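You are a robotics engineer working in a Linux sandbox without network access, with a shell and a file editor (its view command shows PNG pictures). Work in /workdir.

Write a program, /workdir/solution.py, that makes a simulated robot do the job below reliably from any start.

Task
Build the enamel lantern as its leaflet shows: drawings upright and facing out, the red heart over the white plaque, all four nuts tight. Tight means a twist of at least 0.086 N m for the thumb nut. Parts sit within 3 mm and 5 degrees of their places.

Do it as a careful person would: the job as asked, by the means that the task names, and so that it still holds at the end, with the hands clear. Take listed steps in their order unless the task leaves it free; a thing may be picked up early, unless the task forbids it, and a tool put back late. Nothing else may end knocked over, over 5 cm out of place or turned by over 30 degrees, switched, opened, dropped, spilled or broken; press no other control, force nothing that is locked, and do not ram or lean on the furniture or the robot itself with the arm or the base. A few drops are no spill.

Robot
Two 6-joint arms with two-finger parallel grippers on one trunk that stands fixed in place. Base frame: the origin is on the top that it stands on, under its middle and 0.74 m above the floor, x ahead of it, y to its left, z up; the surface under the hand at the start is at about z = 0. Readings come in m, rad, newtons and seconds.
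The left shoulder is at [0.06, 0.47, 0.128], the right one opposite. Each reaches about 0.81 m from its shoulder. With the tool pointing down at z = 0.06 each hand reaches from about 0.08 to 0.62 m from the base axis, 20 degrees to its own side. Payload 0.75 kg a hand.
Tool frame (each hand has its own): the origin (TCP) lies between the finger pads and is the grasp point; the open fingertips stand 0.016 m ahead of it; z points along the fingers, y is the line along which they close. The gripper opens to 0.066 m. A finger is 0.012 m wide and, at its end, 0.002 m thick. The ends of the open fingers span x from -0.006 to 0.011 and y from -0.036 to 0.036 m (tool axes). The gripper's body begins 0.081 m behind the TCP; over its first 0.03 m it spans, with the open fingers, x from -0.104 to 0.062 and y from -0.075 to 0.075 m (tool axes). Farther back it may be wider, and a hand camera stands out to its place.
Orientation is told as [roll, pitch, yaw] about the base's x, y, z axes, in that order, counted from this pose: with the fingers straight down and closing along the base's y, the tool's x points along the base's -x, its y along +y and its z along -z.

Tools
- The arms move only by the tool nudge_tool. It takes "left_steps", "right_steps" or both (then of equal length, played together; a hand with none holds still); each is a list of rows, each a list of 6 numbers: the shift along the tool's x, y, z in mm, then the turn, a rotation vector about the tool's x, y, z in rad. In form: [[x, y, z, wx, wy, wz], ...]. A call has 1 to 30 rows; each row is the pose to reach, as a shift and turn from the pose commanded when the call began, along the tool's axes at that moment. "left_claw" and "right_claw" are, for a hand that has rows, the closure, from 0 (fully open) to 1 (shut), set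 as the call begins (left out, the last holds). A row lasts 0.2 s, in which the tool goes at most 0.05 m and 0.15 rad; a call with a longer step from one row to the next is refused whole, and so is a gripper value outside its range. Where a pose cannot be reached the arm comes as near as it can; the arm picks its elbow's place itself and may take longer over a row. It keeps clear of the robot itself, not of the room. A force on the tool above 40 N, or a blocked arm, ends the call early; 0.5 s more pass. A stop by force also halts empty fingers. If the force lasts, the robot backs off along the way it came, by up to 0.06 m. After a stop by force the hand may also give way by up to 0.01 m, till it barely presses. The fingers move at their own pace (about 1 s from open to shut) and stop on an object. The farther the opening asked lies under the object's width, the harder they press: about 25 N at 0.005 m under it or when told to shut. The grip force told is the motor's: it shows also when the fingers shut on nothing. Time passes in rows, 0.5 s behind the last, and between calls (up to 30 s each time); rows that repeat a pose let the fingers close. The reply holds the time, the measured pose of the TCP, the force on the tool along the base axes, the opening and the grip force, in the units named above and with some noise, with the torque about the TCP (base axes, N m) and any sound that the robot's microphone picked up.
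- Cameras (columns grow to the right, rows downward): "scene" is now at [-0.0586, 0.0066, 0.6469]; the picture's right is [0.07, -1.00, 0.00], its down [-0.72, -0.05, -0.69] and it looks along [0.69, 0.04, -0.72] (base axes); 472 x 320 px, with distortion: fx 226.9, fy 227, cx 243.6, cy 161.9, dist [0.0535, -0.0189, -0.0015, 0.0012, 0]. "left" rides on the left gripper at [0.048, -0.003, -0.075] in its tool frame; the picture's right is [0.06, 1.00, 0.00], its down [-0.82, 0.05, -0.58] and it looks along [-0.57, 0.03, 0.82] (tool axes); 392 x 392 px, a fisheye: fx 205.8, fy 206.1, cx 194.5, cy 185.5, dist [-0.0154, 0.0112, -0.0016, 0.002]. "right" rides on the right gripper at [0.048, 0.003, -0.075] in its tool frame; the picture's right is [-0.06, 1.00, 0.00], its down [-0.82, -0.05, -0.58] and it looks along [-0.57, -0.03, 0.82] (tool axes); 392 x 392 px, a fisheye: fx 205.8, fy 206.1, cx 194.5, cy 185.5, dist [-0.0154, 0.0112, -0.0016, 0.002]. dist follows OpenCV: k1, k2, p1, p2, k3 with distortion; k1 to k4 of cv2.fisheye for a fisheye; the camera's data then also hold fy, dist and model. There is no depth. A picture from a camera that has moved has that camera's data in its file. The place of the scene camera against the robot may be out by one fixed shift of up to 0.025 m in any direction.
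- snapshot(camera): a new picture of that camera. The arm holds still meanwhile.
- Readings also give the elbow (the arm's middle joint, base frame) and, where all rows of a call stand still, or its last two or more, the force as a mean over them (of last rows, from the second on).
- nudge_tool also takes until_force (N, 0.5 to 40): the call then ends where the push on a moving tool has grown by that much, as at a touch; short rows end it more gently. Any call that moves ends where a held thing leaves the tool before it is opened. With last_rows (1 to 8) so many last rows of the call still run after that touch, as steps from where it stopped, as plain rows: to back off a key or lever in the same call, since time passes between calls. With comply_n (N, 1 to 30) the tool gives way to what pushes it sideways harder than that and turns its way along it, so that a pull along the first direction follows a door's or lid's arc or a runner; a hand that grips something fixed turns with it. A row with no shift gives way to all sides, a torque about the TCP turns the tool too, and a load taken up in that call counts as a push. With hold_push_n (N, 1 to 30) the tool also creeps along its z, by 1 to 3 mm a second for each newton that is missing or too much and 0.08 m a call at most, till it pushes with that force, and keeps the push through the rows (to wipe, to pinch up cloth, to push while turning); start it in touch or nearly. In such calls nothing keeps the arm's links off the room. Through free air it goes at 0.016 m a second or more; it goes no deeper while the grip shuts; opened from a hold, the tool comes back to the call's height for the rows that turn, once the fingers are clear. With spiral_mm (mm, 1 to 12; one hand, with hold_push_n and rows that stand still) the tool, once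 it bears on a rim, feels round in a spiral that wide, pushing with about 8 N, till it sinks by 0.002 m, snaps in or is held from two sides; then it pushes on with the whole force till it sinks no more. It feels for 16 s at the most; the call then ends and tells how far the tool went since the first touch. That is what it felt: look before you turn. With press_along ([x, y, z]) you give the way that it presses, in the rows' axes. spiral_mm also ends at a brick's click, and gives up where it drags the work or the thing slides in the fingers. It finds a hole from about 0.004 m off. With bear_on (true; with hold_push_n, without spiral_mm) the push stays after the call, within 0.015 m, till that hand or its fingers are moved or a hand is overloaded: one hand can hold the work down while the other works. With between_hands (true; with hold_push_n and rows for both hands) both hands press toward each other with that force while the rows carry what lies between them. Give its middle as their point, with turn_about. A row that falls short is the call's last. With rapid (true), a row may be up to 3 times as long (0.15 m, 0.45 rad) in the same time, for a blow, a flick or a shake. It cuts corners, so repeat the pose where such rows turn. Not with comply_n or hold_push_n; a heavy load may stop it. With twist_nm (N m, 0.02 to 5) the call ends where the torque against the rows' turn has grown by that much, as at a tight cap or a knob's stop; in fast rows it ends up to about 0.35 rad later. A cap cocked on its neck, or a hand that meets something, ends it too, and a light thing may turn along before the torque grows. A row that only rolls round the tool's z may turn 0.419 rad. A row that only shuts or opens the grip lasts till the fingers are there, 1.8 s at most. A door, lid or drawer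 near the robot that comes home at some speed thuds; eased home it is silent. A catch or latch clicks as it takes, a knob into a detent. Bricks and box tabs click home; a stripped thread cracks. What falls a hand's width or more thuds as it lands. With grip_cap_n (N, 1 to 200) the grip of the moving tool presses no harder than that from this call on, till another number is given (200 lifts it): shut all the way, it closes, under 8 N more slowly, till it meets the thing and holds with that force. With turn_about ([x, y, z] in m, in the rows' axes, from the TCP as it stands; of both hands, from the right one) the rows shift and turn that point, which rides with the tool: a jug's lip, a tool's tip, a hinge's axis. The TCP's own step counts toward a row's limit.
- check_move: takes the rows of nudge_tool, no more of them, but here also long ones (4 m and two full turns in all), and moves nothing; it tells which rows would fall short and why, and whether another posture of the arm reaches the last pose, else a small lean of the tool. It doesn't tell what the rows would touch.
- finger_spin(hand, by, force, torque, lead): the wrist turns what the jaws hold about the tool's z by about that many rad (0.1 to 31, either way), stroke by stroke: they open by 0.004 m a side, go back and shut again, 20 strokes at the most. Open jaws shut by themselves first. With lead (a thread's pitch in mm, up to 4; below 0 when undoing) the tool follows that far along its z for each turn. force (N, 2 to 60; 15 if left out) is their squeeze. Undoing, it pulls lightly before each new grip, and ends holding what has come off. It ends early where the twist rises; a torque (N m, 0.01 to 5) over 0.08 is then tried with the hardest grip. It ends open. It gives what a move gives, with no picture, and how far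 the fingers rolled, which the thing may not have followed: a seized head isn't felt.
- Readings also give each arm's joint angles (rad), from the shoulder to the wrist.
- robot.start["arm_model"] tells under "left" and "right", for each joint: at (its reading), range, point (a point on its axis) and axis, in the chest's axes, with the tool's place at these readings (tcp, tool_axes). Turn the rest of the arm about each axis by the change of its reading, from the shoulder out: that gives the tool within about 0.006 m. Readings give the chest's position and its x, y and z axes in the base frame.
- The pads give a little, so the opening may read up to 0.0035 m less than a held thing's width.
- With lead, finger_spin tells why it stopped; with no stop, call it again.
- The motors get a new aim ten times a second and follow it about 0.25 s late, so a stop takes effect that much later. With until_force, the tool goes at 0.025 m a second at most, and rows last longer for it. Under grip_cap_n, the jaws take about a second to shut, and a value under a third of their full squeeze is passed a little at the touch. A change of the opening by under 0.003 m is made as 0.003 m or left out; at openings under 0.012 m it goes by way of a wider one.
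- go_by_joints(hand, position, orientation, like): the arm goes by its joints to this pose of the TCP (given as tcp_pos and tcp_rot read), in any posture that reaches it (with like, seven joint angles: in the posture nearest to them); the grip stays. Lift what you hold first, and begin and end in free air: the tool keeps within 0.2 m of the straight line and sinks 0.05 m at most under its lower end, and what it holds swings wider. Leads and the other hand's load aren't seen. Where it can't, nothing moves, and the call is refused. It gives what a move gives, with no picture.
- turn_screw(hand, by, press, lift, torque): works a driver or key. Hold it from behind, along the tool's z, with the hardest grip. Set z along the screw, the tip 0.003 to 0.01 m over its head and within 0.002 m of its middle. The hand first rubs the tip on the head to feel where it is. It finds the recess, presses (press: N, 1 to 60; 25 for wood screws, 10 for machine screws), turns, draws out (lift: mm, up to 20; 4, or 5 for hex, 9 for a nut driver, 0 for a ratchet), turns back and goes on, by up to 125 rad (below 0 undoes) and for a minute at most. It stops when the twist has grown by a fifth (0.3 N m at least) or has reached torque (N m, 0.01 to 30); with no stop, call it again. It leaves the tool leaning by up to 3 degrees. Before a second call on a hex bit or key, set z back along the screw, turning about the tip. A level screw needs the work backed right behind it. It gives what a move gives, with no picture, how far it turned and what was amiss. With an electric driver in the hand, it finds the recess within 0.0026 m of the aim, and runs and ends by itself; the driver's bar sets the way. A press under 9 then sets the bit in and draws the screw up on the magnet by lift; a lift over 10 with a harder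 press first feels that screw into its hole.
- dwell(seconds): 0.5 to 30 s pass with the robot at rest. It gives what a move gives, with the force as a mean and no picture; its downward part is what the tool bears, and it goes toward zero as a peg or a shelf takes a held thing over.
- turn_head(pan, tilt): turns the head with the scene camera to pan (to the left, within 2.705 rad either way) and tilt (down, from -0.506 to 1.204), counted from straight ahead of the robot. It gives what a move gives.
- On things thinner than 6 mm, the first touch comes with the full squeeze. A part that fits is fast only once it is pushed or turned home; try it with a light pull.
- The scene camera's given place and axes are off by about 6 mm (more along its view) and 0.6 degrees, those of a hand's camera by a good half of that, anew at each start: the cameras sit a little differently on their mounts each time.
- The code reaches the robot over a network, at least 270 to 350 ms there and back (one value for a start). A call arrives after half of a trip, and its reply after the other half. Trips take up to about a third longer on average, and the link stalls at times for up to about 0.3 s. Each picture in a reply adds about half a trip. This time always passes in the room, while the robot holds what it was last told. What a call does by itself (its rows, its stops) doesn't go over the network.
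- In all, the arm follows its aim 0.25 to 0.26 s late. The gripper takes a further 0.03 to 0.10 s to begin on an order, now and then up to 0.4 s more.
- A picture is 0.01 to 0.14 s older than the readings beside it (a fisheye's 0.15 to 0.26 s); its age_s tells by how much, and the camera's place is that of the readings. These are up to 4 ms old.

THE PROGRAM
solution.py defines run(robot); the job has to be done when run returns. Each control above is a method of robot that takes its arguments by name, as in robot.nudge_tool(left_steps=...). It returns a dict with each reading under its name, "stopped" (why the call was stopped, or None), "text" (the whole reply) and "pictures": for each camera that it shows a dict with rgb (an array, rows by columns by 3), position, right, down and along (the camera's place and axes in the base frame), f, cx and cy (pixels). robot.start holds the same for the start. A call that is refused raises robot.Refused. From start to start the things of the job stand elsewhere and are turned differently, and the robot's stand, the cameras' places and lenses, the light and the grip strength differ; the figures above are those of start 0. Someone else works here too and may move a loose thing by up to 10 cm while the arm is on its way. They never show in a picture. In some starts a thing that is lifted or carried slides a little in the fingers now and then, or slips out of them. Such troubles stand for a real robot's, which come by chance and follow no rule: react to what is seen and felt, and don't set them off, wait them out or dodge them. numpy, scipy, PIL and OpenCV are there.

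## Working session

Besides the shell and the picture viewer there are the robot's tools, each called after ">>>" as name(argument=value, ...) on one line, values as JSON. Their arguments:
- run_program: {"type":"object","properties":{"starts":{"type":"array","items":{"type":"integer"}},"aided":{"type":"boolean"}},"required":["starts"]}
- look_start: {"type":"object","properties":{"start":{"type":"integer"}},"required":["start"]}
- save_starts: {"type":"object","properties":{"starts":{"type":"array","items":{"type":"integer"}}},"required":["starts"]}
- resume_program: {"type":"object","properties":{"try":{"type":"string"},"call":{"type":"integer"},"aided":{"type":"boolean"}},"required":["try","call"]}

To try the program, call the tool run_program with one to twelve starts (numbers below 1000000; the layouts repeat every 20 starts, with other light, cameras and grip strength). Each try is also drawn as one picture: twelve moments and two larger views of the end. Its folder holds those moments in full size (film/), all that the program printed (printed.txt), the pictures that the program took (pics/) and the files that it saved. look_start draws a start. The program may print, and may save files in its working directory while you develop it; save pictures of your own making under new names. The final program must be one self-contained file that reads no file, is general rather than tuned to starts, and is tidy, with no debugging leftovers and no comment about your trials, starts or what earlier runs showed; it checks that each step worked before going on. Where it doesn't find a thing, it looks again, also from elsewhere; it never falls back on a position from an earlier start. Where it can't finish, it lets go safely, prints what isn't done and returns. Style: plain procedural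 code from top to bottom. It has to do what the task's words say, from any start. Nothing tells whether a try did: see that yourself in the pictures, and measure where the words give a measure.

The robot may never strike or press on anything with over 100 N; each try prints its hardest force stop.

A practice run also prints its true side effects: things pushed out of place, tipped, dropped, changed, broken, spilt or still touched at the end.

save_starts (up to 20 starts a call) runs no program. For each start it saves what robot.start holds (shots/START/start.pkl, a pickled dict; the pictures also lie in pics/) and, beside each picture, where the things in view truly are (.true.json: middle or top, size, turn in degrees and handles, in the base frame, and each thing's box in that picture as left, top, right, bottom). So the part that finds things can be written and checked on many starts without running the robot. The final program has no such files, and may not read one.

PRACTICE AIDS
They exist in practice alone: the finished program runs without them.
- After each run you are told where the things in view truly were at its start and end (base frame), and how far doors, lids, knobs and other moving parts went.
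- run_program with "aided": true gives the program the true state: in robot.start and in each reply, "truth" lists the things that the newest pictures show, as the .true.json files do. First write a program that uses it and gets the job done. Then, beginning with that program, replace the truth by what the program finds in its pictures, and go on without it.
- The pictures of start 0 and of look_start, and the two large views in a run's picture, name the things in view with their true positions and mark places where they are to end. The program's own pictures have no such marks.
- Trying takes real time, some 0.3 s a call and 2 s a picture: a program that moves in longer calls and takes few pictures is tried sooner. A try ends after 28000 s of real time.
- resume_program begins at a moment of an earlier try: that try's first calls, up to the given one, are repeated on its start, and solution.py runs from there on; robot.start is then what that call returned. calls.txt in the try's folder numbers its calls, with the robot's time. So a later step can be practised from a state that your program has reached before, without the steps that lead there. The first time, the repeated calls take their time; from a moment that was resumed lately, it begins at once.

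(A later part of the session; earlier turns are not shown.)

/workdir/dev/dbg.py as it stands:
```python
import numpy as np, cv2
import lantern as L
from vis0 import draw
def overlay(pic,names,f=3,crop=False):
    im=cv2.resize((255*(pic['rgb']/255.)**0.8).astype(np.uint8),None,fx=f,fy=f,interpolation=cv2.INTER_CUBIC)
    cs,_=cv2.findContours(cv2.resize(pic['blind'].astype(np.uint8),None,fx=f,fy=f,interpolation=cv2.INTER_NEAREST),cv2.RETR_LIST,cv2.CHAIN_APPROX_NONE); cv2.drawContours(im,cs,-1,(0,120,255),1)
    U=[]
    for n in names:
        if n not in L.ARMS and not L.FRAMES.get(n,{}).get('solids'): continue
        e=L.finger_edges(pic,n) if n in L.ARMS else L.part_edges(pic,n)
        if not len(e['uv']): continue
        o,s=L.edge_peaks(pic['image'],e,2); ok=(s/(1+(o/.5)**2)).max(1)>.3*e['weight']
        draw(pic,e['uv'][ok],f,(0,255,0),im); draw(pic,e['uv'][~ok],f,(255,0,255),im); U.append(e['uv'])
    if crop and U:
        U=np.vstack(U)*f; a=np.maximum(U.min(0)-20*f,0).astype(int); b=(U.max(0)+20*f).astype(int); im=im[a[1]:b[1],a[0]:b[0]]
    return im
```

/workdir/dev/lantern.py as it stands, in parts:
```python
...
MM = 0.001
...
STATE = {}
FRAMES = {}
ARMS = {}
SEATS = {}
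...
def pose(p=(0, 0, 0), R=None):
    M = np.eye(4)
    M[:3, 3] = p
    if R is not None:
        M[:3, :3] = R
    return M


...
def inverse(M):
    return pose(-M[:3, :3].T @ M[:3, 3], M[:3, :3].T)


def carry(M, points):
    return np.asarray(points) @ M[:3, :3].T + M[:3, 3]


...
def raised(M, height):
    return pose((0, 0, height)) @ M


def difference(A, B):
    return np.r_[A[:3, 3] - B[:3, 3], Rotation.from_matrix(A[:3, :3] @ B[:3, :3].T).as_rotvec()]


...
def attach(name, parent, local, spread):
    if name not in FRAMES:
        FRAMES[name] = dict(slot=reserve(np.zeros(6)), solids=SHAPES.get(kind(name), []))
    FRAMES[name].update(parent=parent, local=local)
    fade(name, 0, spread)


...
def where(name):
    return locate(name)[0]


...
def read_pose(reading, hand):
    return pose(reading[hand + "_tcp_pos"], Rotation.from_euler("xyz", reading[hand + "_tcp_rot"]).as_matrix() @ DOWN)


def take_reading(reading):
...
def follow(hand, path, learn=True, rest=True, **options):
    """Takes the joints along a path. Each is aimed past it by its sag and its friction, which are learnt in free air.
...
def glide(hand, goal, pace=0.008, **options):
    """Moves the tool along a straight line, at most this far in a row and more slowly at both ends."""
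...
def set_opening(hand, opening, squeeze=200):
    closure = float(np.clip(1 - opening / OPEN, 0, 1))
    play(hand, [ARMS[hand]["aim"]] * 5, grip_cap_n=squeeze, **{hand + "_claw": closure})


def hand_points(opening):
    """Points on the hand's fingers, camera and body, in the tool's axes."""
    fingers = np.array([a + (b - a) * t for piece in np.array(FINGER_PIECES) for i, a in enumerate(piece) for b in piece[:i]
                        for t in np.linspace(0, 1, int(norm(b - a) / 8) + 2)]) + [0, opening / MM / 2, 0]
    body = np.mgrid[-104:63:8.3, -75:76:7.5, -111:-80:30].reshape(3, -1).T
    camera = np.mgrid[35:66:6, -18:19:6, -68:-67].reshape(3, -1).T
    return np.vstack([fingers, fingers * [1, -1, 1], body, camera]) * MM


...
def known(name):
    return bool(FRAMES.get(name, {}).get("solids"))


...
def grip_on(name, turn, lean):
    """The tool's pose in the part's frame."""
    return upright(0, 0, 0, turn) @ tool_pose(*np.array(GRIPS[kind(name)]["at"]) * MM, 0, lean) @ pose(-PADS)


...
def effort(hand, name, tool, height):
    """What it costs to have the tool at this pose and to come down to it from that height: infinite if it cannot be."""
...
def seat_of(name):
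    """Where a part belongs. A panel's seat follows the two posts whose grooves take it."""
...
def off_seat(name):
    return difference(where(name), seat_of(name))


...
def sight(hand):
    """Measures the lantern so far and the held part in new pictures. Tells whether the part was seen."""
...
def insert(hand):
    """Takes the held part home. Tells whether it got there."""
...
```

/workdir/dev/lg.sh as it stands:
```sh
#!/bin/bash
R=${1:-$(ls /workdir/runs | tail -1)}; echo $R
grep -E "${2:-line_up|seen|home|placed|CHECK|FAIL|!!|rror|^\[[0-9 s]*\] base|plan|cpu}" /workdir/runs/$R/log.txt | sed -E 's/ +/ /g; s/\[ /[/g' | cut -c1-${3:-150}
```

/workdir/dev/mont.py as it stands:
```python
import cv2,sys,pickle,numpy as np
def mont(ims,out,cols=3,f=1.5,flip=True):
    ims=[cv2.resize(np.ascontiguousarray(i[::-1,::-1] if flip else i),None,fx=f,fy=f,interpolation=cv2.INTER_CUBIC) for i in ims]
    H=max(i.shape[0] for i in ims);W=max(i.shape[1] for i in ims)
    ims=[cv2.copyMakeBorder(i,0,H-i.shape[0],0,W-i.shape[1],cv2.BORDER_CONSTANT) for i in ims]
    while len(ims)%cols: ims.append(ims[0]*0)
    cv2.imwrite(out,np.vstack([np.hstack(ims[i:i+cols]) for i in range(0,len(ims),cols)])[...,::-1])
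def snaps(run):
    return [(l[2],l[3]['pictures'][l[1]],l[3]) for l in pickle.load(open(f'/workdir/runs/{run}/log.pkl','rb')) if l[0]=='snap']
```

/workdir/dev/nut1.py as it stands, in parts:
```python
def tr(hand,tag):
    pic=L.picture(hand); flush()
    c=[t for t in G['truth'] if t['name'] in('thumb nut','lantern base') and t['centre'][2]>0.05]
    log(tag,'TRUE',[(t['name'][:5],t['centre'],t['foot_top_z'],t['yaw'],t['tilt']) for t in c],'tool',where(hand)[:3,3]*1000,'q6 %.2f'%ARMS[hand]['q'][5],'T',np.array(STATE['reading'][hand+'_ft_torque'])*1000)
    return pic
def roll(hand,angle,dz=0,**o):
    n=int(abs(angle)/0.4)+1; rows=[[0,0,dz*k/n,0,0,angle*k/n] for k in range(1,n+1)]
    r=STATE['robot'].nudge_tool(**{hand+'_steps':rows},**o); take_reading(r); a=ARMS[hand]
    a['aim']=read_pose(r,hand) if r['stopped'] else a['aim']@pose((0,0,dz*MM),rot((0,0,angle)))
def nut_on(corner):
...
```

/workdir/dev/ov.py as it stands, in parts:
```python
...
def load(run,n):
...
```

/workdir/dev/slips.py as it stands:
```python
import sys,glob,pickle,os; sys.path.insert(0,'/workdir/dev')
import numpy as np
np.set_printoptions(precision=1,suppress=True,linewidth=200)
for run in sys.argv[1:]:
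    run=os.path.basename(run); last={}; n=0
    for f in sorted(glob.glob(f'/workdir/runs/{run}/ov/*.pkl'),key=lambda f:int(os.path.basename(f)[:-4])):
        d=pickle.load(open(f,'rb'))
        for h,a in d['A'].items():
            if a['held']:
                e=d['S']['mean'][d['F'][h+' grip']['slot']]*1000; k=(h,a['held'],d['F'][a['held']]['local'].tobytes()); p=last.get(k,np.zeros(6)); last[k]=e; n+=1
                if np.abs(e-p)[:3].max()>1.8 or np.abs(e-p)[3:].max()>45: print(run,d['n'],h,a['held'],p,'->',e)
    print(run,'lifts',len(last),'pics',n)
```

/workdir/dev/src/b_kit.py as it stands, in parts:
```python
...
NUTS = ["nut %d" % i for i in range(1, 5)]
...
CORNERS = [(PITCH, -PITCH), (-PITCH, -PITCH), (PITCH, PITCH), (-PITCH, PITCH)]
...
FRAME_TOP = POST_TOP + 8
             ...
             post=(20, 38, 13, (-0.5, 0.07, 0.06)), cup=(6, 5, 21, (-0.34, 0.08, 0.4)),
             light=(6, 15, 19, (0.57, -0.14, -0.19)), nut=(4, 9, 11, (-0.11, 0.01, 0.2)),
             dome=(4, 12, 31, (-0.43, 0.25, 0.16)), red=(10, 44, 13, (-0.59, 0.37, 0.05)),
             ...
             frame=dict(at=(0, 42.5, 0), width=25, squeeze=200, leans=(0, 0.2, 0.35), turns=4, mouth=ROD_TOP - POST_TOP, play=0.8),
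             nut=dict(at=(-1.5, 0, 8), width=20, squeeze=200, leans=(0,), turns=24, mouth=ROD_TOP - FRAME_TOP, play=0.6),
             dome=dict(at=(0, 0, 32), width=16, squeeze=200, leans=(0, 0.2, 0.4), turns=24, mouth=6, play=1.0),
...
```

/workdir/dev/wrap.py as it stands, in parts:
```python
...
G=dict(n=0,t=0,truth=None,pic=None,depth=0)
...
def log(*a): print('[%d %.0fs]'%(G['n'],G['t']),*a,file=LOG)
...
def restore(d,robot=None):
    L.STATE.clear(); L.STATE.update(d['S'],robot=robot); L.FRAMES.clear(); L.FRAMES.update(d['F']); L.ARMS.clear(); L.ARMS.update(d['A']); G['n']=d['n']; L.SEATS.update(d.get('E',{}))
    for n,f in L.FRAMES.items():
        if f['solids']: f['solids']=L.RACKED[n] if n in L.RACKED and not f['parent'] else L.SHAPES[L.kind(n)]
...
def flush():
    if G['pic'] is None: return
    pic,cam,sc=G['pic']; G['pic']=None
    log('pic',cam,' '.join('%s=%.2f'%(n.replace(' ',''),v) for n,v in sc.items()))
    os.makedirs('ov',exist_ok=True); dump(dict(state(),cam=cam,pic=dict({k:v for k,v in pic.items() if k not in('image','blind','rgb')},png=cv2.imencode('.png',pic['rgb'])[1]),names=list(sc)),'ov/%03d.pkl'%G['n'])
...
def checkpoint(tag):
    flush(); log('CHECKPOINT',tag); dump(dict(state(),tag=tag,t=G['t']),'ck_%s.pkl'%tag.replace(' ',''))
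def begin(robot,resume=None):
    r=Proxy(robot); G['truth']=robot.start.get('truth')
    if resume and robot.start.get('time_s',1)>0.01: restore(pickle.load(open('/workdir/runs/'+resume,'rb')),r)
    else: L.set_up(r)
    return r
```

View /workdir/tmp/a.png

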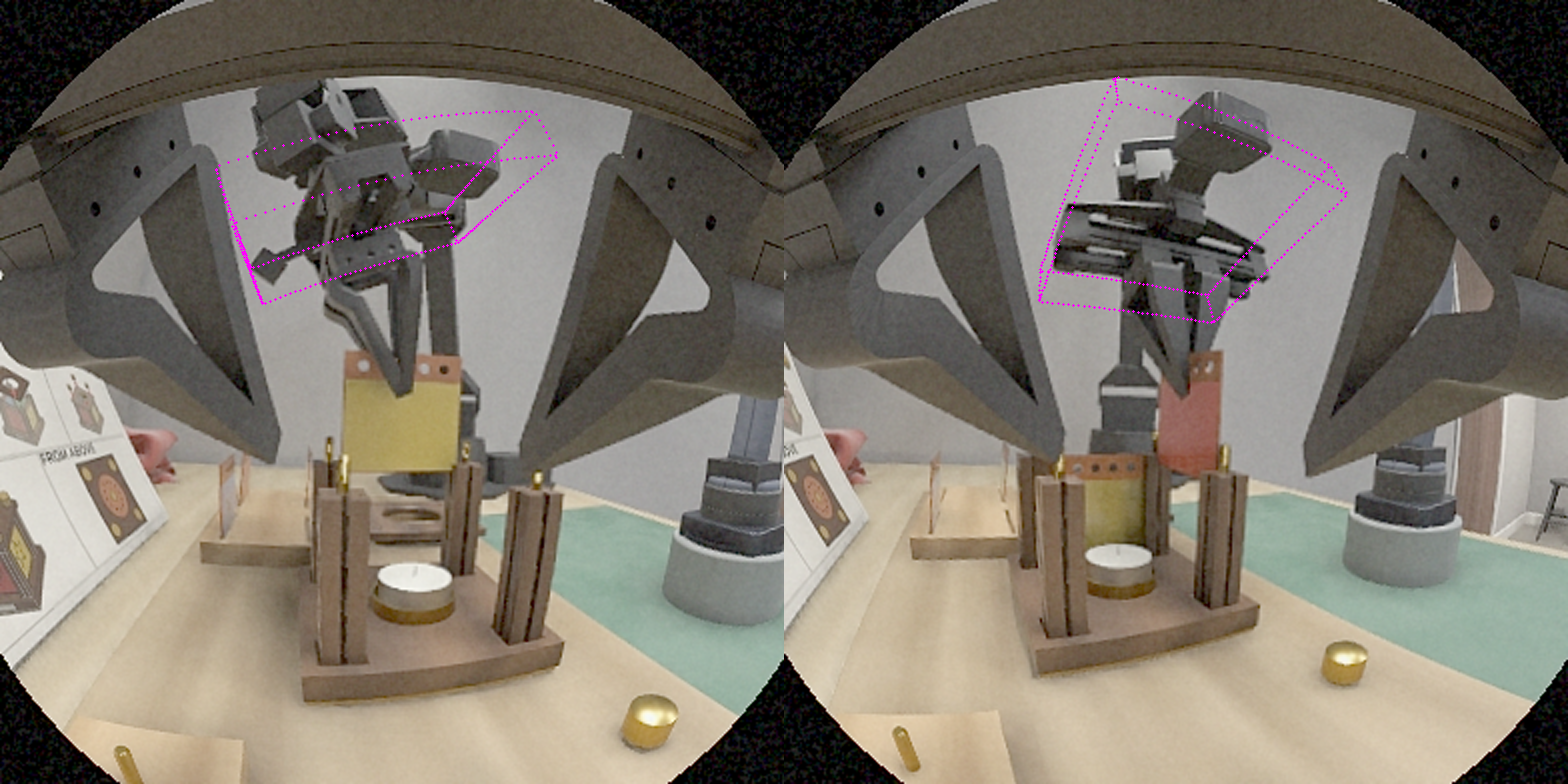

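```bash
cd /workdir; python - <<'E'
p='dev/src/e_arms.py'; s=open(p).read()
s=s.replace("""    body = np.mgrid[-104:63:8.3, -75:76:7.5, -111:-80:30].reshape(3, -1).T
    camera = np.mgrid[35:66:6, -18:19:6, -68:-67].reshape(3, -1).T
    return np.vstack([fingers, fingers * [1, -1, 1], body, camera]) * MM""","""    rail, back, camera = np.mgrid[-38:33:7, -75:76:7.5, -111:-80:30], np.mgrid[-104:-38:7, -28:29:7, -111:-85:25], np.mgrid[35:66:6, -18:19:6, -68:-67]
    return np.vstack([fingers, fingers * [1, -1, 1]] + [grid.reshape(3, -1).T for grid in (rail, back, camera)]) * MM""")
open(p,'w').write(s)
p='dev/src/b_kit.py'; s=open(p).read()
s=s.replace("nut=dict(at=(-1.5, 0, 8)","nut=dict(at=(-1.5, 0, 9)").replace("nut=(4, 9, 11,","nut=(5, 9, 11,")
open(p,'w').write(s)
E
bash dev/build.sh; cd tmp; cat > t.py <<'E'
import sys; sys.path.insert(0,'/workdir/dev')
from wrap import *
from lantern import *
for s in (2,8,3):
    restore(pickle.load(open(f'/workdir/runs/027_start{s}/ck_nuts.pkl','rb')))
    print(off_seat('frame')*1000)
    name=min((n for n in NUTS if known(n) and not FRAMES[n]['parent']),key=lambda n:where(n)[1,3])
    seat=pose((CORNERS[3][0]*MM,CORNERS[3][1]*MM,FRAME_TOP*MM))
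    print(name,np.array([effort('left',name,where(name)@grip_on(name,t,0),0.045) for t in np.arange(0,6.2,0.4)]),np.array([effort('left',name,where('base')@seat@grip_on(name,t,0),0.045) for t in np.arange(0,6.2,0.8)]))
E
python t.py; cd ..; for s in 2 8 3; do bash dev/lg.sh 027_start$s "seen|placed|FAIL|!!"; done; python dev/slips.py runs/027*
```

```text
[ 0.4  0.9  0.6  3.6  3.4 -2.5]
nut 4 [inf inf 1.2 1.2 inf inf 0.9 1.2 inf inf 1.  0.9 inf inf 0.4 1. ] [0.9 1.1 1.2 1.1 1.  0.9 0.8 0.8]
[0.7 1.2 0.4 1.9 1.3 3.8]
nut 2 [inf inf inf 1.3 inf inf 1.  inf 1.3 inf inf 1.  1.  1.  0.7 inf] [0.9 1.  1.1 1.1 1.  0.9 0.7 0.8]
[ 0.   0.   1.4  7.8  0.5 -1.5]
nut 3 [1.2 inf inf 1.3 inf inf 1.1 1.3 1.3 inf inf 1.1 1.  inf 0.3 1.1] [1.  1.2 1.3 1.3 1.1 1.  0.9 1. ]
027_start2
[53 119s] seen -7.548053951541816 [-0.2 -0.3 82.5 17.4 8.8 3.1]
[60 137s] placed [0.3 -0.4 -0.2 11. 1.6 5.1]
[81 179s] seen -6.428279109228052 [-0.6 0.4 83.6 18.3 5.3 0.2]
[88 197s] placed [0. -0.4 -0.1 10.5 -2.2 -5.4]
[113 247s] seen -8.012233195329635 [0. -0.1 82. 18.7 11.3 -2.2]
[120 265s] placed [0.3 -0.3 0. 0.7 0.4 0. ]
[143 309s] seen -6.796680472959949 [0.1 -0.6 83.2 16.3 9.7 0.1]
[151 328s] placed [-0.2 -0.2 0.1 11. -0.2 -11.7]
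[181 392s] seen NOT IN -3.103040618057995 [-0. 0.2 11.9 -14.3 4.6 0.3]
[197 423s] seen -6.8912081750324985 [-0. -0.3 8.1 -24.4 7.6 -2.4]
[201 431s] placed [0.4 0.9 0.6 3.6 3.4 -2.5]
027_start8
[47 105s] seen -6.341322247712777 [-0.1 -0.2 83.7 7.9 7.6 -0.5]
[55 125s] placed [-0.1 -0.7 -0.2 21.7 0.7 -14.1]
[74 164s] seen -6.651951191629118 [-0.1 -0.5 83.3 13.2 5.8 -0.7]
[82 183s] placed [0.2 -0.6 -1. 18.7 -3. 1.4]
[109 239s] seen -5.188768984715625 [-0.3 -0.4 84.8 14.6 7.8 1.1]
[117 259s] placed [0.5 -0.3 0.1 15.3 -0.4 -13.1]
[143 310s] seen -7.282335522661734 [0.3 -0.3 82.7 18.5 3.2 -3. ]
[150 328s] placed [0. -0.2 0. 0.4 -0.1 10.7]
[178 387s] seen -5.978390488025634 [0.2 -0.5 9. -19.3 2.9 1.7]
[182 396s] placed [0.7 1.2 0.4 1.9 1.3 3.8]
027_start3
[67 148s] seen -7.641584458290176 [0.3 -0.4 82.4 14.3 9. 1.2]
[74 166s] placed [0.2 -0.4 -0. 13.7 2.3 -4.6]
[97 213s] seen -4.956291229737175 [0.4 -0.4 85. 11. 5.7 2.2]
[105 233s] placed [0.2 -0.2 0. 0.4 -0.1 -1.9]
[132 292s] seen -5.538015202461582 [-0.4 0.1 84.5 16.4 11.1 -2.8]
[140 312s] placed [-0.2 -0.3 0. 0.7 -0.1 10.4]
[166 364s] seen -6.056240826734339 [0.5 0. 83.9 19.6 8.3 -1. ]
[174 383s] placed [0.2 -0.1 -0. 0. 0.5 -4.2]
[205 450s] seen -6.018979049882855 [0.2 0.3 9. -3. 4.3 0.8]
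[209 459s] placed [0. 0. 1.4 7.8 0.5 -1.5]
027_start2 lifts 5 pics 50
027_start3 lifts 5 pics 49
027_start8 95 left post 4 [-0.8  0.1 -0.3  5.8 20.6 -3.1] -> [ 0.7  0.1  1.5  4.3  5.6 -1.2]
027_start8 lifts 5 pics 37
```

```bash
cd /workdir; cat > solution.py <<'E'
import sys; sys.path.insert(0,'/workdir/dev')
from wrap import *
from lantern import *
exec(open('/workdir/dev/nut1.py').read())
def run(robot):
    r=begin(robot,'027_start8/ck_nuts.pkl')
    try:
        hand,name=nut_on(3); checkpoint('dipped')
        for k in range(3):
            roll(hand,1.8); sight(hand); log('rolled',off_seat(name)*1000); tr(hand,'rolled')
        checkpoint('rolled')
        for k in range(2):
            take_reading(r.finger_spin(hand=hand,by=12,lead=0.7,torque=0.11)); tr(hand,'spun')
        checkpoint('end')
    except Exception: log(traceback.format_exc())
    flush()
E
```

```text
(no output)
```

>>> resume_program(try="027_start8", call=183, aided=true)

```text
start 8: the program ran to its end; ended at 543 s after 39 calls; force stops 0; side effects: none; picture: runs/028_start8/film.png
truly, at the start (base frame, m): lantern base middle [0.237, -0.045, 0.057], turned -89.0 degrees; candle cup middle [0.255, 0.08, 0.011], turned 91.0 degrees; tea light middle [0.238, 0.189, 0.015], turned 11.0 degrees; grooved post middle [0.345, 0.071, 0.058], turned -89.0 degrees; grooved post middle [0.345, 0.131, 0.058], turned -89.0 degrees; grooved post middle [0.344, 0.191, 0.058], turned -89.0 degrees; grooved post middle [0.343, 0.251, 0.058], turned -89.0 degrees; red heart panel middle [0.358, -0.284, 0.045], turned -89.0 degrees; yellow star panel middle [0.291, -0.184, 0.045], turned -89.0 degrees; green leaf panel middle [0.292, -0.284, 0.045], turned -89.0 degrees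; blue flower panel middle [0.357, -0.184, 0.045], turned -89.0 degrees; top frame middle [0.189, -0.231, 0.019], turned -89.0 degrees; copper dome middle [0.162, 0.351, 0.018], turned -40.0 degrees; thumb nut middle [0.17, 0.069, 0.014], turned 91.0 degrees; thumb nut middle [0.17, 0.129, 0.014], turned 91.0 degrees; thumb nut middle [0.286, 0.17, 0.014], turned 158.0 degrees
truly, at the end (base frame, m): lantern base middle [0.236, -0.038, 0.057], turned -90.0 degrees; candle cup middle [0.255, 0.08, 0.011], turned 91.0 degrees; tea light middle [0.238, 0.189, 0.015], turned 11.0 degrees; grooved post middle [0.195, 0.002, 0.057], turned -90.0 degrees; grooved post middle [0.277, 0.002, 0.057], turned -90.0 degrees; grooved post middle [0.194, -0.079, 0.057], turned -180.0 degrees; grooved post middle [0.277, -0.08, 0.057], turned 179.0 degrees; red heart panel middle [0.358, -0.284, 0.045], turned -89.0 degrees; yellow star panel middle [0.291, -0.184, 0.045], turned -89.0 degrees; green leaf panel middle [0.292, -0.284, 0.045], turned -89.0 degrees; blue flower panel middle [0.357, -0.184, 0.045], turned -89.0 degrees; top frame middle [0.236, -0.038, 0.098], turned -91.0 degrees; copper dome middle [0.162, 0.351, 0.018], turned -40.0 degrees; thumb nut middle [0.195, 0.003, 0.114], turned 10.0 degrees; thumb nut middle [0.17, 0.129, 0.014], turned 91.0 degrees; thumb nut middle [0.286, 0.171, 0.014], turned 158.0 degrees
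```

```bash
cd /workdir; sed -E 's/ +/ /g; s/\[ /[/g' runs/028_start8/log.txt | cut -c1-260 | tail -90
```

```text
[183 0s] plan nut 2 left
[185 406s] travel r 23 at [309. -469.6 258.7] miss [-1.1 0.4 -1.3] dq [-20.1 -2.7 6.7 26.7 -1.8 -24.7] F [3.7 -0.1 2.1] op 36.7
[187 413s] travel l 23 at [177.6 70.3 68.9] miss [1.1 -0.3 -0.1] dq [-2.8 2.2 -3.1 1.1 1.7 2.3] F [0.2 -1.2 0.3] op 66.1
[188 413s] pic left nut2=0.70
[189 415s] glide l 4 at [174.2 69.9 49.4] miss [-0.6 0.2 -0.1] dq [1.9 -1.5 2.8 -1.7 -2.5 -1.6] F [1.4 -2.4 -0.4] op 36.0
[190 415s] pic left nut2=0.77
[191 419s] glide l 7 at [175.8 70.9 26.9] miss [0.9 1.5 -0.3] dq [-1.6 -0.9 2.6 -3.8 1.3 0.1] F [0. 1.3 -1.3] op 36.0
[192 422s] settle l 11 at [174.9 69.1 27.8] miss [0.1 -0.4 0.5] dq [0.1 -1. -0.5 -0.4 -0.7 2.1] F [-0.5 1.7 -1.2] op 36.0
[194 428s] glide l 12 at [174.9 68.8 73.2] miss [-0.3 0.1 0.3] dq [1.1 -0.9 0.3 -1.2 0.3 2.6] F [0.4 -0.4 -2.2] op 18.9
[195 428s] pic left nut2=0.74
[197 436s] travel l 24 at [199. 0.4 154.3] miss [-0.2 -0.6 -1.6] dq [0.8 4.3 -1.7 -0.2 -0.2 -6.4] F [0. 0.3 -1.6] op 18.9
[198 436s] pic left base=0.50 frame=0.65 post2=0.07 post4=0.34 nut2=0.64
[199 436s] pic left 
[199 436s] high TRUE [('lante', [0.236, -0.04, 0.057], [0.006, 0.109], -90.0, 0), ('thumb', [0.195, -0.001, 0.141], [0.132, 0.149], -150.0, 1)] tool [199.1 0.3 154.5] q6 2.59 T [-30. -30. -10.]
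[200 439s] glide l 2 at [197.9 1.8 144.2] miss [-1.4 0.5 0.2] dq [0.6 0.9 -1.9 4.1 6.8 -4. ] F [0.3 1.9 -0.7] op 18.9
[201 439s] line_up nut 2 [1.6 0.5 -10.8 -3.2 -5.8 4.1] sd [0.4 1. 1.7 104.2 28.2 7.8]
[201 439s] pic left base=0.50 frame=0.62 post2=0.19 post4=0.30 nut2=0.71
[202 444s] settle l 11 at [198.5 3.8 133.3] miss [-1.1 1.6 -0.3] dq [2.4 -3.5 6.6 -3. 1.1 5.6] F [-2. 5.1 -1.9] op 18.9
[203 444s] line_up nut 2 [1.1 -1.7 0.2 -10.2 2.9 -2.7] sd [0.3 0.8 1.5 95.9 25.4 7.8]
[203 444s] pic left base=0.53 frame=0.68 post2=0.23 post4=0.31 nut2=0.69
[204 448s] settle l 11 at [200.2 2.3 132.3] miss [0.6 0. -1.2] dq [-1.1 1.1 2.2 -0.2 -3.3 -4. ] F [1. -2.8 -0.9] op 18.9
[205 448s] line_up nut 2 [0.2 0.2 1.2 -4.9 1.4 3.6] sd [0.4 0.8 1.3 90.2 24.5 9. ]
[205 448s] lined True
[205 448s] pic left base=0.54 frame=0.55 post2=0.11 post4=0.24 nut2=0.64
[206 448s] pic left 
[206 448s] lined TRUE [('lante', [0.237, -0.04, 0.057], [0.006, 0.109], -90.0, 0), ('thumb', [0.196, 0.001, 0.117], [0.108, 0.125], -150.0, 1)] tool [200.2 2.3 132.3] q6 2.60 T [80. 60. -40.]
[207 452s] dip l 5 at [199.9 1.9 130.4] miss [-0.3 -0.4 6.3] dq [0.8 -7.7 -8.6 0.1 8.8 0.1] F [-0.9 0.2 5. ] op 18.9
[208 452s] dipped [-0.5 -0.4 7.3 11.6 2.1 -4.1]
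[208 452s] pic left base=0.58 frame=0.43 post2=0.12 post4=0.28 nut2=0.66
[209 452s] pic left 
[209 452s] dipped TRUE [('lante', [0.237, -0.04, 0.057], [0.006, 0.109], -89.0, 0), ('thumb', [0.195, 0.001, 0.115], [0.107, 0.123], -150.0, 0)] tool [199.9 1.9 130.4] q6 2.60 T [160. 20. 50.]
[209 452s] CHECKPOINT dipped
[211 455s] rolled [-0.2 -0.2 7.5 3.9 7.2 -1793.9]
[211 455s] pic left base=0.50 frame=0.40 post1=0.17 post2=0.83 post3=0.15 nut2=0.59
[212 455s] pic left 
[212 455s] rolled TRUE [('lante', [0.237, -0.04, 0.057], [0.006, 0.109], -89.0, 0), ('thumb', [0.195, 0.001, 0.115], [0.107, 0.123], 108.0, 0)] tool [200.8 0.1 130. ] q6 0.81 T [-20. -40. 100.]
[214 458s] rolled [-0.1 -0.3 6.6 3.6 -5.6 2687.8]
[214 458s] pic left base=0.47 frame=0.39 post1=0.63 post2=0.31 post4=0.38 nut2=0.62
[215 458s] pic left 
[215 458s] rolled TRUE [('lante', [0.237, -0.04, 0.057], [0.006, 0.109], -90.0, 0), ('thumb', [0.196, 0.001, 0.115], [0.106, 0.123], 5.0, 0)] tool [199. -0.1 130. ] q6 -0.99 T [-90. -110. 70.]
[217 461s] rolled [0.1 0.4 5.7 4. -8.3 878.9]
[217 461s] pic left base=0.52 frame=0.27 post4=0.48 nut2=0.69
[218 461s] pic left 
[218 461s] rolled TRUE [('lante', [0.237, -0.04, 0.057], [0.006, 0.109], -89.0, 0), ('thumb', [0.195, 0.0, 0.114], [0.106, 0.123], -99.0, 0)] tool [198.7 1.4 129.5] q6 -2.79 T [-40. -40. 70.]
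[218 461s] CHECKPOINT rolled
[219 526s] !! finger_spin the twist at the wrist rose to the torque asked for []
[219 526s] finger_spin {'hand': 'left', 'by': 12, 'lead': 0.7, 'torque': 0.11} 
time_s: 525.8
left_tcp_pos: [0.1939, 0.0057, 0.1168]
left_tcp_rot: [-0.04, -0.019, -2.168]
left_wrist_force: [1.1, -3.0, 0.8]
left_mean force: [0.72, -2.41, 0.81]
left_ft_torque: [0.03, 0.0, -0.05]
left_opening: 0.0661
left_grasp_force: 0.1
right_tcp_pos: [0.3035, -0.4739, 0.2555]
right_tcp_rot: [0.012, 0.003, 0.011]
right_wrist_force: [-0.2, 0.1, 0.7]
right_mean force: [0.08, -0.02, -0.05]
right_ft_torque: [-0.02, 0.03, 0.01]
right_opening: 0.0367
right_grasp_force: 0.1
fingers rolled: 3.648
strokes: 4
stopped: the twist at the wrist rose to the torque asked for
[220 526s] pic left 
[220 526s] spun TRUE [('lante', [0.236, -0.038, 0.057], [0.006, 0.109], -90.0, 0), ('thumb', [0.195, 0.003, 0.114], [0.106, 0.122], 52.0, 0)] tool [197.9 0.9 120. ] q6 -0.90 T [30. 0. -50.]
[221 542s] !! finger_spin the twist at the wrist rose to the torque asked for []
[221 542s] finger_spin {'hand': 'left', 'by': 12, 'lead': 0.7, 'torque': 0.11} 
time_s: 542.0
left_tcp_pos: [0.1947, 0.0073, 0.1171]
left_tcp_rot: [-0.046, -0.01, -1.858]
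left_wrist_force: [-0.4, -0.3, -0.3]
left_mean force: [0.03, 0.13, 0.02]
left_ft_torque: [0.05, 0.02, -0.06]
left_opening: 0.0311
left_grasp_force: 0.0
right_tcp_pos: [0.3035, -0.4739, 0.2555]
right_tcp_rot: [0.012, 0.003, 0.011]
right_wrist_force: [0.0, -0.6, -0.3]
right_mean force: [0.01, -0.12, -0.07]
right_ft_torque: [-0.01, 0.01, -0.03]
right_opening: 0.0367
right_grasp_force: 0.0
fingers rolled: 0.716
strokes: 2
stopped: the twist at the wrist rose to the torque asked for
[222 542s] pic left 
[222 542s] spun TRUE [('lante', [0.236, -0.038, 0.057], [0.006, 0.109], -90.0, 0), ('thumb', [0.195, 0.003, 0.114], [0.106, 0.122], 10.0, 0)] tool [198.7 2.5 120.3] q6 -0.60 T [50. 20. -60.]
[222 542s] CHECKPOINT end
```

```bash
cd /workdir; python dev/ov.py 028_start8 208,220,222 2 "40,60,350,340" raw; cat runs/028_start8/calls.txt | tail -5
```

```text
218 461.8 s snapshot
219 525.8 s finger_spin
220 526.0 s snapshot
221 542.0 s finger_spin
222 542.3 s snapshot
```

View /workdir/tmp/a.png

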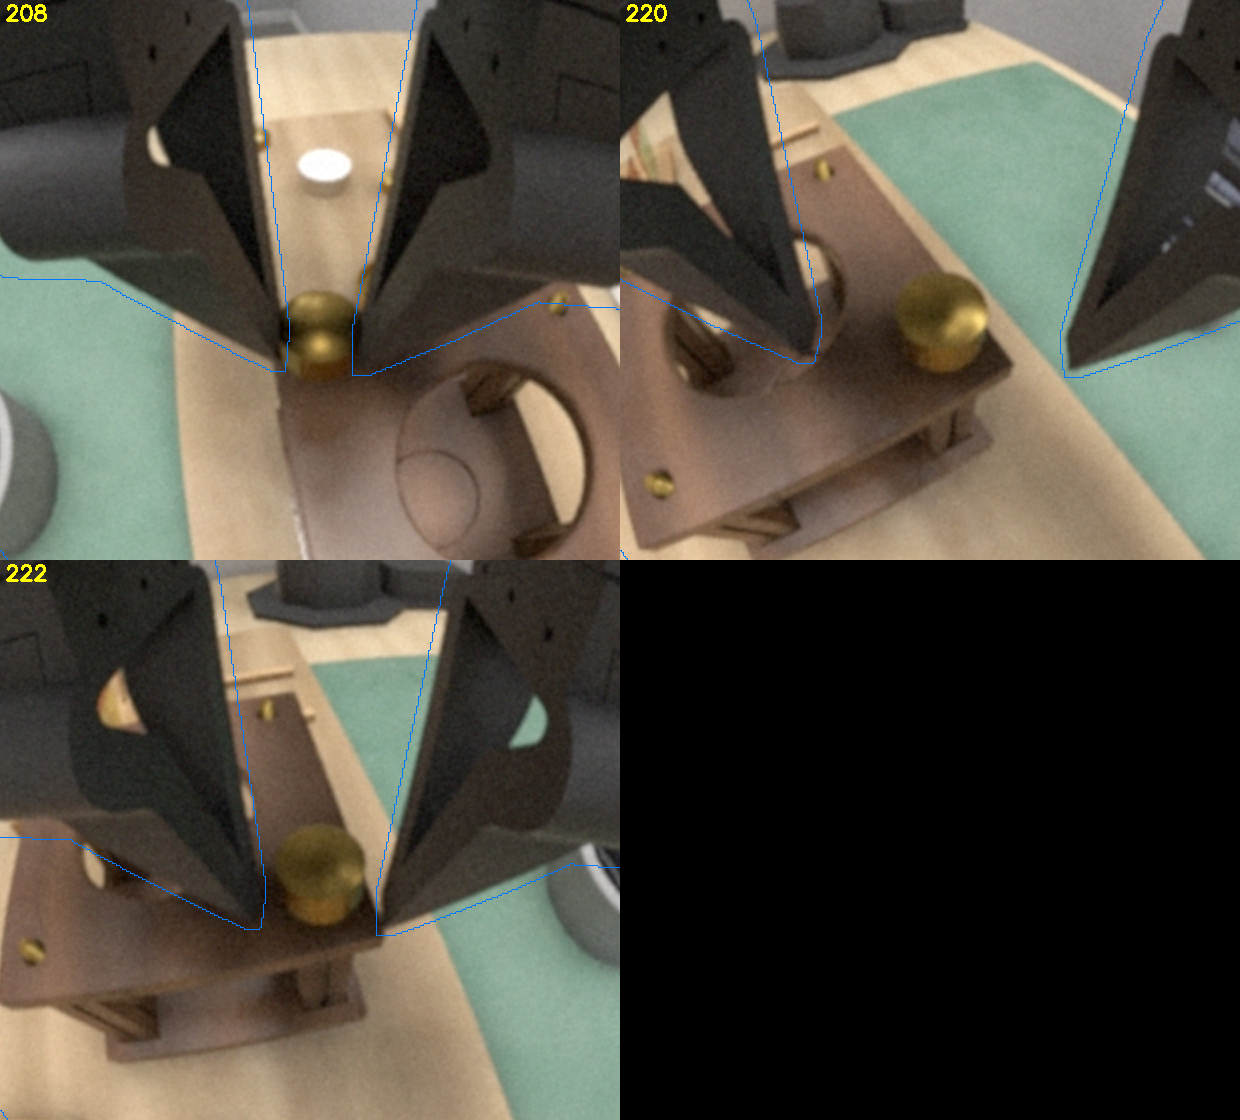

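```bash
cd /workdir; cat > solution.py <<'E'
import sys; sys.path.insert(0,'/workdir/dev')
from wrap import *
from lantern import *
exec(open('/workdir/dev/nut1.py').read())
def yaw(): return [t for t in G['truth'] if t['name']=='thumb nut' and t['centre'][2]>0.05][0]
def run(robot):
    r=begin(robot,'027_start8/ck_nuts.pkl')
    try:
        hand,name=nut_on(3); arm=ARMS[hand]
        roll(hand,5.4); tr(hand,'rolled')
        L.follow(hand,[arm['q']],learn=False); set_opening(hand,0.032); tr(hand,'open')
        attach(name,'base',raised(SEATS[name],0.004),[.3,.3,1,0,0,0]); arm['held']=None
        for k in range(12):
            roll(hand,-5.5)
            if k==0:
                M=where(hand); M[:3,3]=carry(seat_of(name),(0,0,0.021)); L.glide(hand,M)
            set_opening(hand,0,5); tr(hand,'shut'); y0=yaw()['yaw']; log('op',arm['opening']*1000,STATE['reading'][hand+'_grasp_force'])
            roll(hand,5.5); tr(hand,'stroke'); turned=(y0-yaw()['yaw'])%360; log('turned',turned)
            set_opening(hand,0.032)
            if abs(turned-315)>40: break
        roll(hand,-5.5); set_opening(hand,0); checkpoint('seated')
        for k in range(16):
            roll(hand,0.07); tr(hand,'tight'); log('defl',difference(inverse(arm['aim'])@read_pose(STATE['reading'],hand),np.eye(4))*1000)
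        set_opening(hand,0.032); tr(hand,'end')
    except Exception: log(traceback.format_exc())
    flush()
E
```

```text
(no output)
```

>>> resume_program(try="027_start8", call=183, aided=true)

```text
start 8: the program ran to its end; ended at 579 s after 109 calls; force stops 0; side effects: none; picture: runs/029_start8/film.png
truly, at the start (base frame, m): lantern base middle [0.237, -0.045, 0.057], turned -89.0 degrees; candle cup middle [0.255, 0.08, 0.011], turned 91.0 degrees; tea light middle [0.238, 0.189, 0.015], turned 11.0 degrees; grooved post middle [0.345, 0.071, 0.058], turned -89.0 degrees; grooved post middle [0.345, 0.131, 0.058], turned -89.0 degrees; grooved post middle [0.344, 0.191, 0.058], turned -89.0 degrees; grooved post middle [0.343, 0.251, 0.058], turned -89.0 degrees; red heart panel middle [0.358, -0.284, 0.045], turned -89.0 degrees; yellow star panel middle [0.291, -0.184, 0.045], turned -89.0 degrees; green leaf panel middle [0.292, -0.284, 0.045], turned -89.0 degrees; blue flower panel middle [0.357, -0.184, 0.045], turned -89.0 degrees; top frame middle [0.189, -0.231, 0.019], turned -89.0 degrees; copper dome middle [0.162, 0.351, 0.018], turned -40.0 degrees; thumb nut middle [0.17, 0.069, 0.014], turned 91.0 degrees; thumb nut middle [0.17, 0.129, 0.014], turned 91.0 degrees; thumb nut middle [0.286, 0.17, 0.014], turned 158.0 degrees
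truly, at the end (base frame, m): lantern base middle [0.257, -0.049, 0.057], turned -96.0 degrees; candle cup middle [0.256, 0.08, 0.011], turned 91.0 degrees; tea light middle [0.238, 0.189, 0.015], turned 11.0 degrees; grooved post middle [0.221, -0.004, 0.056], turned -97.0 degrees; grooved post middle [0.212, -0.085, 0.057], turned 174.0 degrees; grooved post middle [0.294, -0.094, 0.057], turned 174.0 degrees; red heart panel middle [0.358, -0.284, 0.045], turned -89.0 degrees; yellow star panel middle [0.291, -0.184, 0.045], turned -89.0 degrees; green leaf panel middle [0.292, -0.284, 0.045], turned -89.0 degrees; blue flower panel middle [0.357, -0.184, 0.045], turned -89.0 degrees; top frame middle [0.257, -0.049, 0.098], turned -97.0 degrees; copper dome middle [0.162, 0.351, 0.018], turned -40.0 degrees; thumb nut middle [0.221, -0.003, 0.11], turned -154.0 degrees; thumb nut middle [0.17, 0.129, 0.014], turned 91.0 degrees; thumb nut middle [0.286, 0.171, 0.014], turned 158.0 degrees; thumb nut middle [0.195, 0.249, 0.014], turned 87.0 degrees
```

```bash
cd /workdir; sed -E "s/ +/ /g; s/\[ /[/g; s/\[0.006, 0.109\], //; s/TRUE |'lante', |'thumb', //g" runs/029_start8/log.txt | grep -v "pic " | sed -n '/dipped/,$p' | cut -c1-200
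```

```text
[207 448s] dipped [0. 1.2 4.8 25.6 3.9 17.4]
[208 448s] dipped [([0.235, -0.041, 0.057], -90.0, 0), ([0.194, -0.001, 0.115], [0.107, 0.123], -153.0, 0)] tool [198.3 0.4 126.2] q6 2.60 T [140. -80. 0.]
[210 453s] rolled [([0.235, -0.042, 0.057], -90.0, 0), ([0.193, -0.001, 0.114], [0.106, 0.123], -101.0, 0)] tool [197.2 -0.8 125.3] q6 -2.79 T [80. -70. 80.]
[211 455s] run l 1 at [197. -0.8 125.2] miss [-0.2 -0. -0.1] dq [0.4 0. 0.3 -0.1 -0.1 -4.5] F [-0.8 0.7 -2.7] op 18.5
[213 457s] open [([0.235, -0.042, 0.057], -90.0, 0), ([0.193, -0.001, 0.114], [0.106, 0.123], -101.0, 0)] tool [196.8 -1.3 125.4] q6 -2.79 T [60. -20. -80.]
[215 462s] glide l 1 at [198.5 -0.6 122.5] miss [0.1 -1.7 -0.9] dq [-0. 3.5 -2.8 2.2 -5.1 0.8] F [0.5 -1.5 -0.1] op 31.8
[217 465s] shut [([0.235, -0.042, 0.057], -90.0, 0), ([0.193, -0.001, 0.114], [0.106, 0.123], -101.0, 0)] tool [197.6 -0.6 122.7] q6 2.70 T [50. -10. 30.]
[217 465s] op 19.599999999999998 4.8
[219 469s] stroke [([0.234, -0.041, 0.057], -90.0, 0), ([0.193, 0.0, 0.114], [0.105, 0.122], -53.0, 0)] tool [197.3 0. 122.7] q6 -2.79 T [70. 50. 40.]
[219 469s] turned 312.0
[223 478s] shut [([0.234, -0.041, 0.057], -90.0, 0), ([0.193, 0.0, 0.114], [0.105, 0.122], -53.0, 0)] tool [197.6 -0.3 123.7] q6 2.69 T [110. 10. 50.]
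[223 478s] op 19.2 3.1
[225 482s] stroke [([0.234, -0.041, 0.057], -90.0, 0), ([0.193, 0.0, 0.113], [0.105, 0.121], -7.0, 0)] tool [197.6 0. 123.6] q6 -2.79 T [-30. 30. 100.]
[225 482s] turned 314.0
[229 491s] shut [([0.234, -0.041, 0.057], -90.0, 0), ([0.193, 0.0, 0.113], [0.105, 0.121], -7.0, 0)] tool [197.5 0. 124.5] q6 2.70 T [-60. -30. 50.]
[229 491s] op 19.599999999999998 4.7
[231 495s] stroke [([0.234, -0.041, 0.057], -90.0, 0), ([0.193, 0.0, 0.112], [0.104, 0.121], 52.0, 0)] tool [198.2 -0.9 123.7] q6 -2.79 T [90. 10. 60.]
[231 495s] turned 301.0
[235 503s] shut [([0.234, -0.041, 0.057], -90.0, 0), ([0.193, 0.0, 0.112], [0.104, 0.121], 52.0, 0)] tool [197.1 -0.6 124.4] q6 2.69 T [-70. -20. 80.]
[235 503s] op 19.900000000000002 4.0
[237 507s] stroke [([0.234, -0.041, 0.057], -90.0, 0), ([0.193, 0.0, 0.112], [0.103, 0.12], 112.0, 0)] tool [197.1 -0.3 124.2] q6 -2.79 T [-50. 90. 90.]
[237 507s] turned 300.0
[241 516s] shut [([0.234, -0.041, 0.057], -90.0, 0), ([0.193, 0.0, 0.112], [0.103, 0.12], 112.0, 0)] tool [196.8 -0.6 124.8] q6 2.69 T [30. 30. -70.]
[241 516s] op 19.900000000000002 3.7
[243 520s] stroke [([0.233, -0.041, 0.057], -90.0, 0), ([0.193, 0.0, 0.111], [0.103, 0.119], 172.0, 0)] tool [196.6 0.3 124.9] q6 -2.79 T [40. 30. 70.]
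[243 520s] turned 300.0
[247 529s] shut [([0.234, -0.041, 0.057], -90.0, 0), ([0.193, 0.0, 0.111], [0.103, 0.119], 172.0, 0)] tool [196.6 -1.2 124.7] q6 2.69 T [40. 30. -20.]
[247 529s] op 19.900000000000002 4.1
[249 533s] stroke [([0.233, -0.041, 0.057], -90.0, 0), ([0.193, 0.0, 0.11], [0.102, 0.119], -136.0, 0)] tool [197. -0.1 124.7] q6 -2.79 T [-80. -60. 60.]
[249 533s] turned 308.0
[253 542s] shut [([0.233, -0.041, 0.057], -90.0, 0), ([0.193, 0.0, 0.11], [0.102, 0.119], -136.0, 0)] tool [196.7 0.4 125.5] q6 2.69 T [140. 10. 0.]
[253 542s] op 19.599999999999998 4.3
[254 545s] !! nudge_tool stopped in row 10 (left hand): the held thing left the tool; the commanded pose is now the measured one []
[255 545s] stroke [([0.236, -0.05, 0.057], -88.0, 0), ([0.193, -0.011, 0.11], [0.102, 0.118], -152.0, 0)] tool [204.4 2.3 125.5] q6 -0.83 T [20. -50. 60.]
[255 545s] turned 16.0
[257 551s] !! nudge_tool None [('left hand out of reach, approached as far as the arm can', 'row 11 (row 11: joint 6 at its end (1 is at the shoulder); short by 0.002 m and 0.419 rad)')]
[258 553s] CHECKPOINT seated
[260 554s] tight [([0.257, -0.048, 0.057], -96.0, 0), ([0.221, -0.003, 0.11], [0.102, 0.118], -160.0, 0)] tool [204.6 1.7 126.3] q6 3.00 T [-50. -30. 60.]
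[260 554s] defl [0. 0.6 -0.7 -4. 3.9 1605.5]
[262 555s] tight [([0.257, -0.048, 0.057], -96.0, 0), ([0.221, -0.003, 0.11], [0.102, 0.118], -160.0, 0)] tool [204.7 1.8 125.9] q6 2.93 T [20. -10. 20.]
[262 555s] defl [0.2 0.5 -0.4 -4.8 3.1 1600.6]
[264 557s] tight [([0.257, -0.048, 0.057], -96.0, 0), ([0.221, -0.003, 0.11], [0.102, 0.118], -160.0, 0)] tool [204.8 2.5 125.8] q6 2.86 T [-80. 0. 60.]
[264 557s] defl [0.4 -0.2 -0.3 -2.3 1.9 1602.5]
[266 558s] tight [([0.257, -0.048, 0.057], -96.0, 0), ([0.221, -0.003, 0.11], [0.102, 0.118], -160.0, 0)] tool [204.8 2.6 125.7] q6 2.79 T [40. -10. 60.]
[266 558s] defl [0.4 -0.3 -0.2 -3.9 1.2 1604.6]
[268 560s] tight [([0.257, -0.048, 0.057], -96.0, 0), ([0.221, -0.003, 0.11], [0.102, 0.118], -160.0, 0)] tool [204.9 2.5 125.7] q6 2.72 T [10. 0. 70.]
[268 560s] defl [0.5 -0.2 -0.2 -3.6 1.4 1600.7]
[270 561s] tight [([0.257, -0.048, 0.057], -96.0, 0), ([0.221, -0.003, 0.11], [0.102, 0.118], -160.0, 0)] tool [205. 2.6 125.6] q6 2.65 T [-40. -30. 50.]
[270 561s] defl [0.5 -0.4 -0.1 -1.5 2.6 1605.8]
[272 562s] tight [([0.257, -0.048, 0.057], -96.0, 0), ([0.221, -0.003, 0.11], [0.102, 0.118], -160.0, 0)] tool [205.1 2.6 125.6] q6 2.57 T [20. 0. 20.]
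[272 562s] defl [0.6 -0.4 -0.1 -2.1 2.9 1606.9]
[274 564s] tight [([0.257, -0.048, 0.057], -96.0, 0), ([0.221, -0.003, 0.11], [0.102, 0.118], -160.0, 0)] tool [205.2 2.7 125.5] q6 2.51 T [-20. -40. 70.]
[274 564s] defl [0.7 -0.6 -0. -3.1 3.5 1600. ]
[276 565s] tight [([0.257, -0.048, 0.057], -96.0, 0), ([0.221, -0.003, 0.11], [0.102, 0.118], -160.0, 0)] tool [205.2 2.7 125.5] q6 2.44 T [-50. -20. 50.]
[276 565s] defl [0.6 -0.6 -0. -1.7 4.2 1603. ]
[278 567s] tight [([0.257, -0.048, 0.057], -96.0, 0), ([0.221, -0.003, 0.11], [0.102, 0.118], -160.0, 0)] tool [205.3 2.7 125.4] q6 2.37 T [50. 0. 50.]
[278 567s] defl [0.7 -0.7 0.1 -2.2 1.9 1601.1]
[280 568s] tight [([0.257, -0.048, 0.057], -96.0, 0), ([0.221, -0.003, 0.11], [0.102, 0.118], -160.0, 0)] tool [205.4 2.5 125.5] q6 2.30 T [-50. -90. 40.]
[280 568s] defl [0.8 -0.6 -0. -1.3 2.5 1601.1]
[282 570s] tight [([0.257, -0.048, 0.057], -96.0, 0), ([0.221, -0.003, 0.11], [0.102, 0.118], -160.0, 0)] tool [205.4 2.6 125.4] q6 2.23 T [30. 0. 30.]
[282 570s] defl [0.7 -0.8 0.1 -1.5 4. 1598.2]
[284 571s] tight [([0.257, -0.048, 0.057], -96.0, 0), ([0.221, -0.003, 0.11], [0.102, 0.118], -160.0, 0)] tool [205.4 2.7 125.3] q6 2.16 T [20. 30. 40.]
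[284 571s] defl [0.6 -0.9 0.2 -1.1 4.3 1599.3]
[286 573s] tight [([0.257, -0.048, 0.057], -96.0, 0), ([0.221, -0.003, 0.11], [0.102, 0.118], -160.0, 0)] tool [204.9 2.6 125.3] q6 2.09 T [-50. -30. 60.]
[286 573s] defl [0.2 -0.6 0.2 -4.9 5.2 1603.4]
[288 574s] tight [([0.257, -0.048, 0.057], -96.0, 0), ([0.221, -0.003, 0.11], [0.102, 0.118], -160.0, 0)] tool [204.8 3.1 125.3] q6 2.02 T [10. -20. 70.]
[288 574s] defl [-0.3 -0.9 0.2 -4.9 2.3 1604.4]
[290 576s] tight [([0.257, -0.048, 0.057], -96.0, 0), ([0.221, -0.003, 0.11], [0.102, 0.118], -160.0, 0)] tool [204.3 4.2 125.2] q6 1.95 T [-30. -40. 70.]
[290 576s] defl [-1.5 -1.2 0.3 -6. -3. 1604.3]
[292 578s] end [([0.257, -0.049, 0.057], -96.0, 0), ([0.221, -0.003, 0.11], [0.102, 0.118], -154.0, 0)] tool [201.1 4. 126. ] q6 1.94 T [40. 0. 60.]
```

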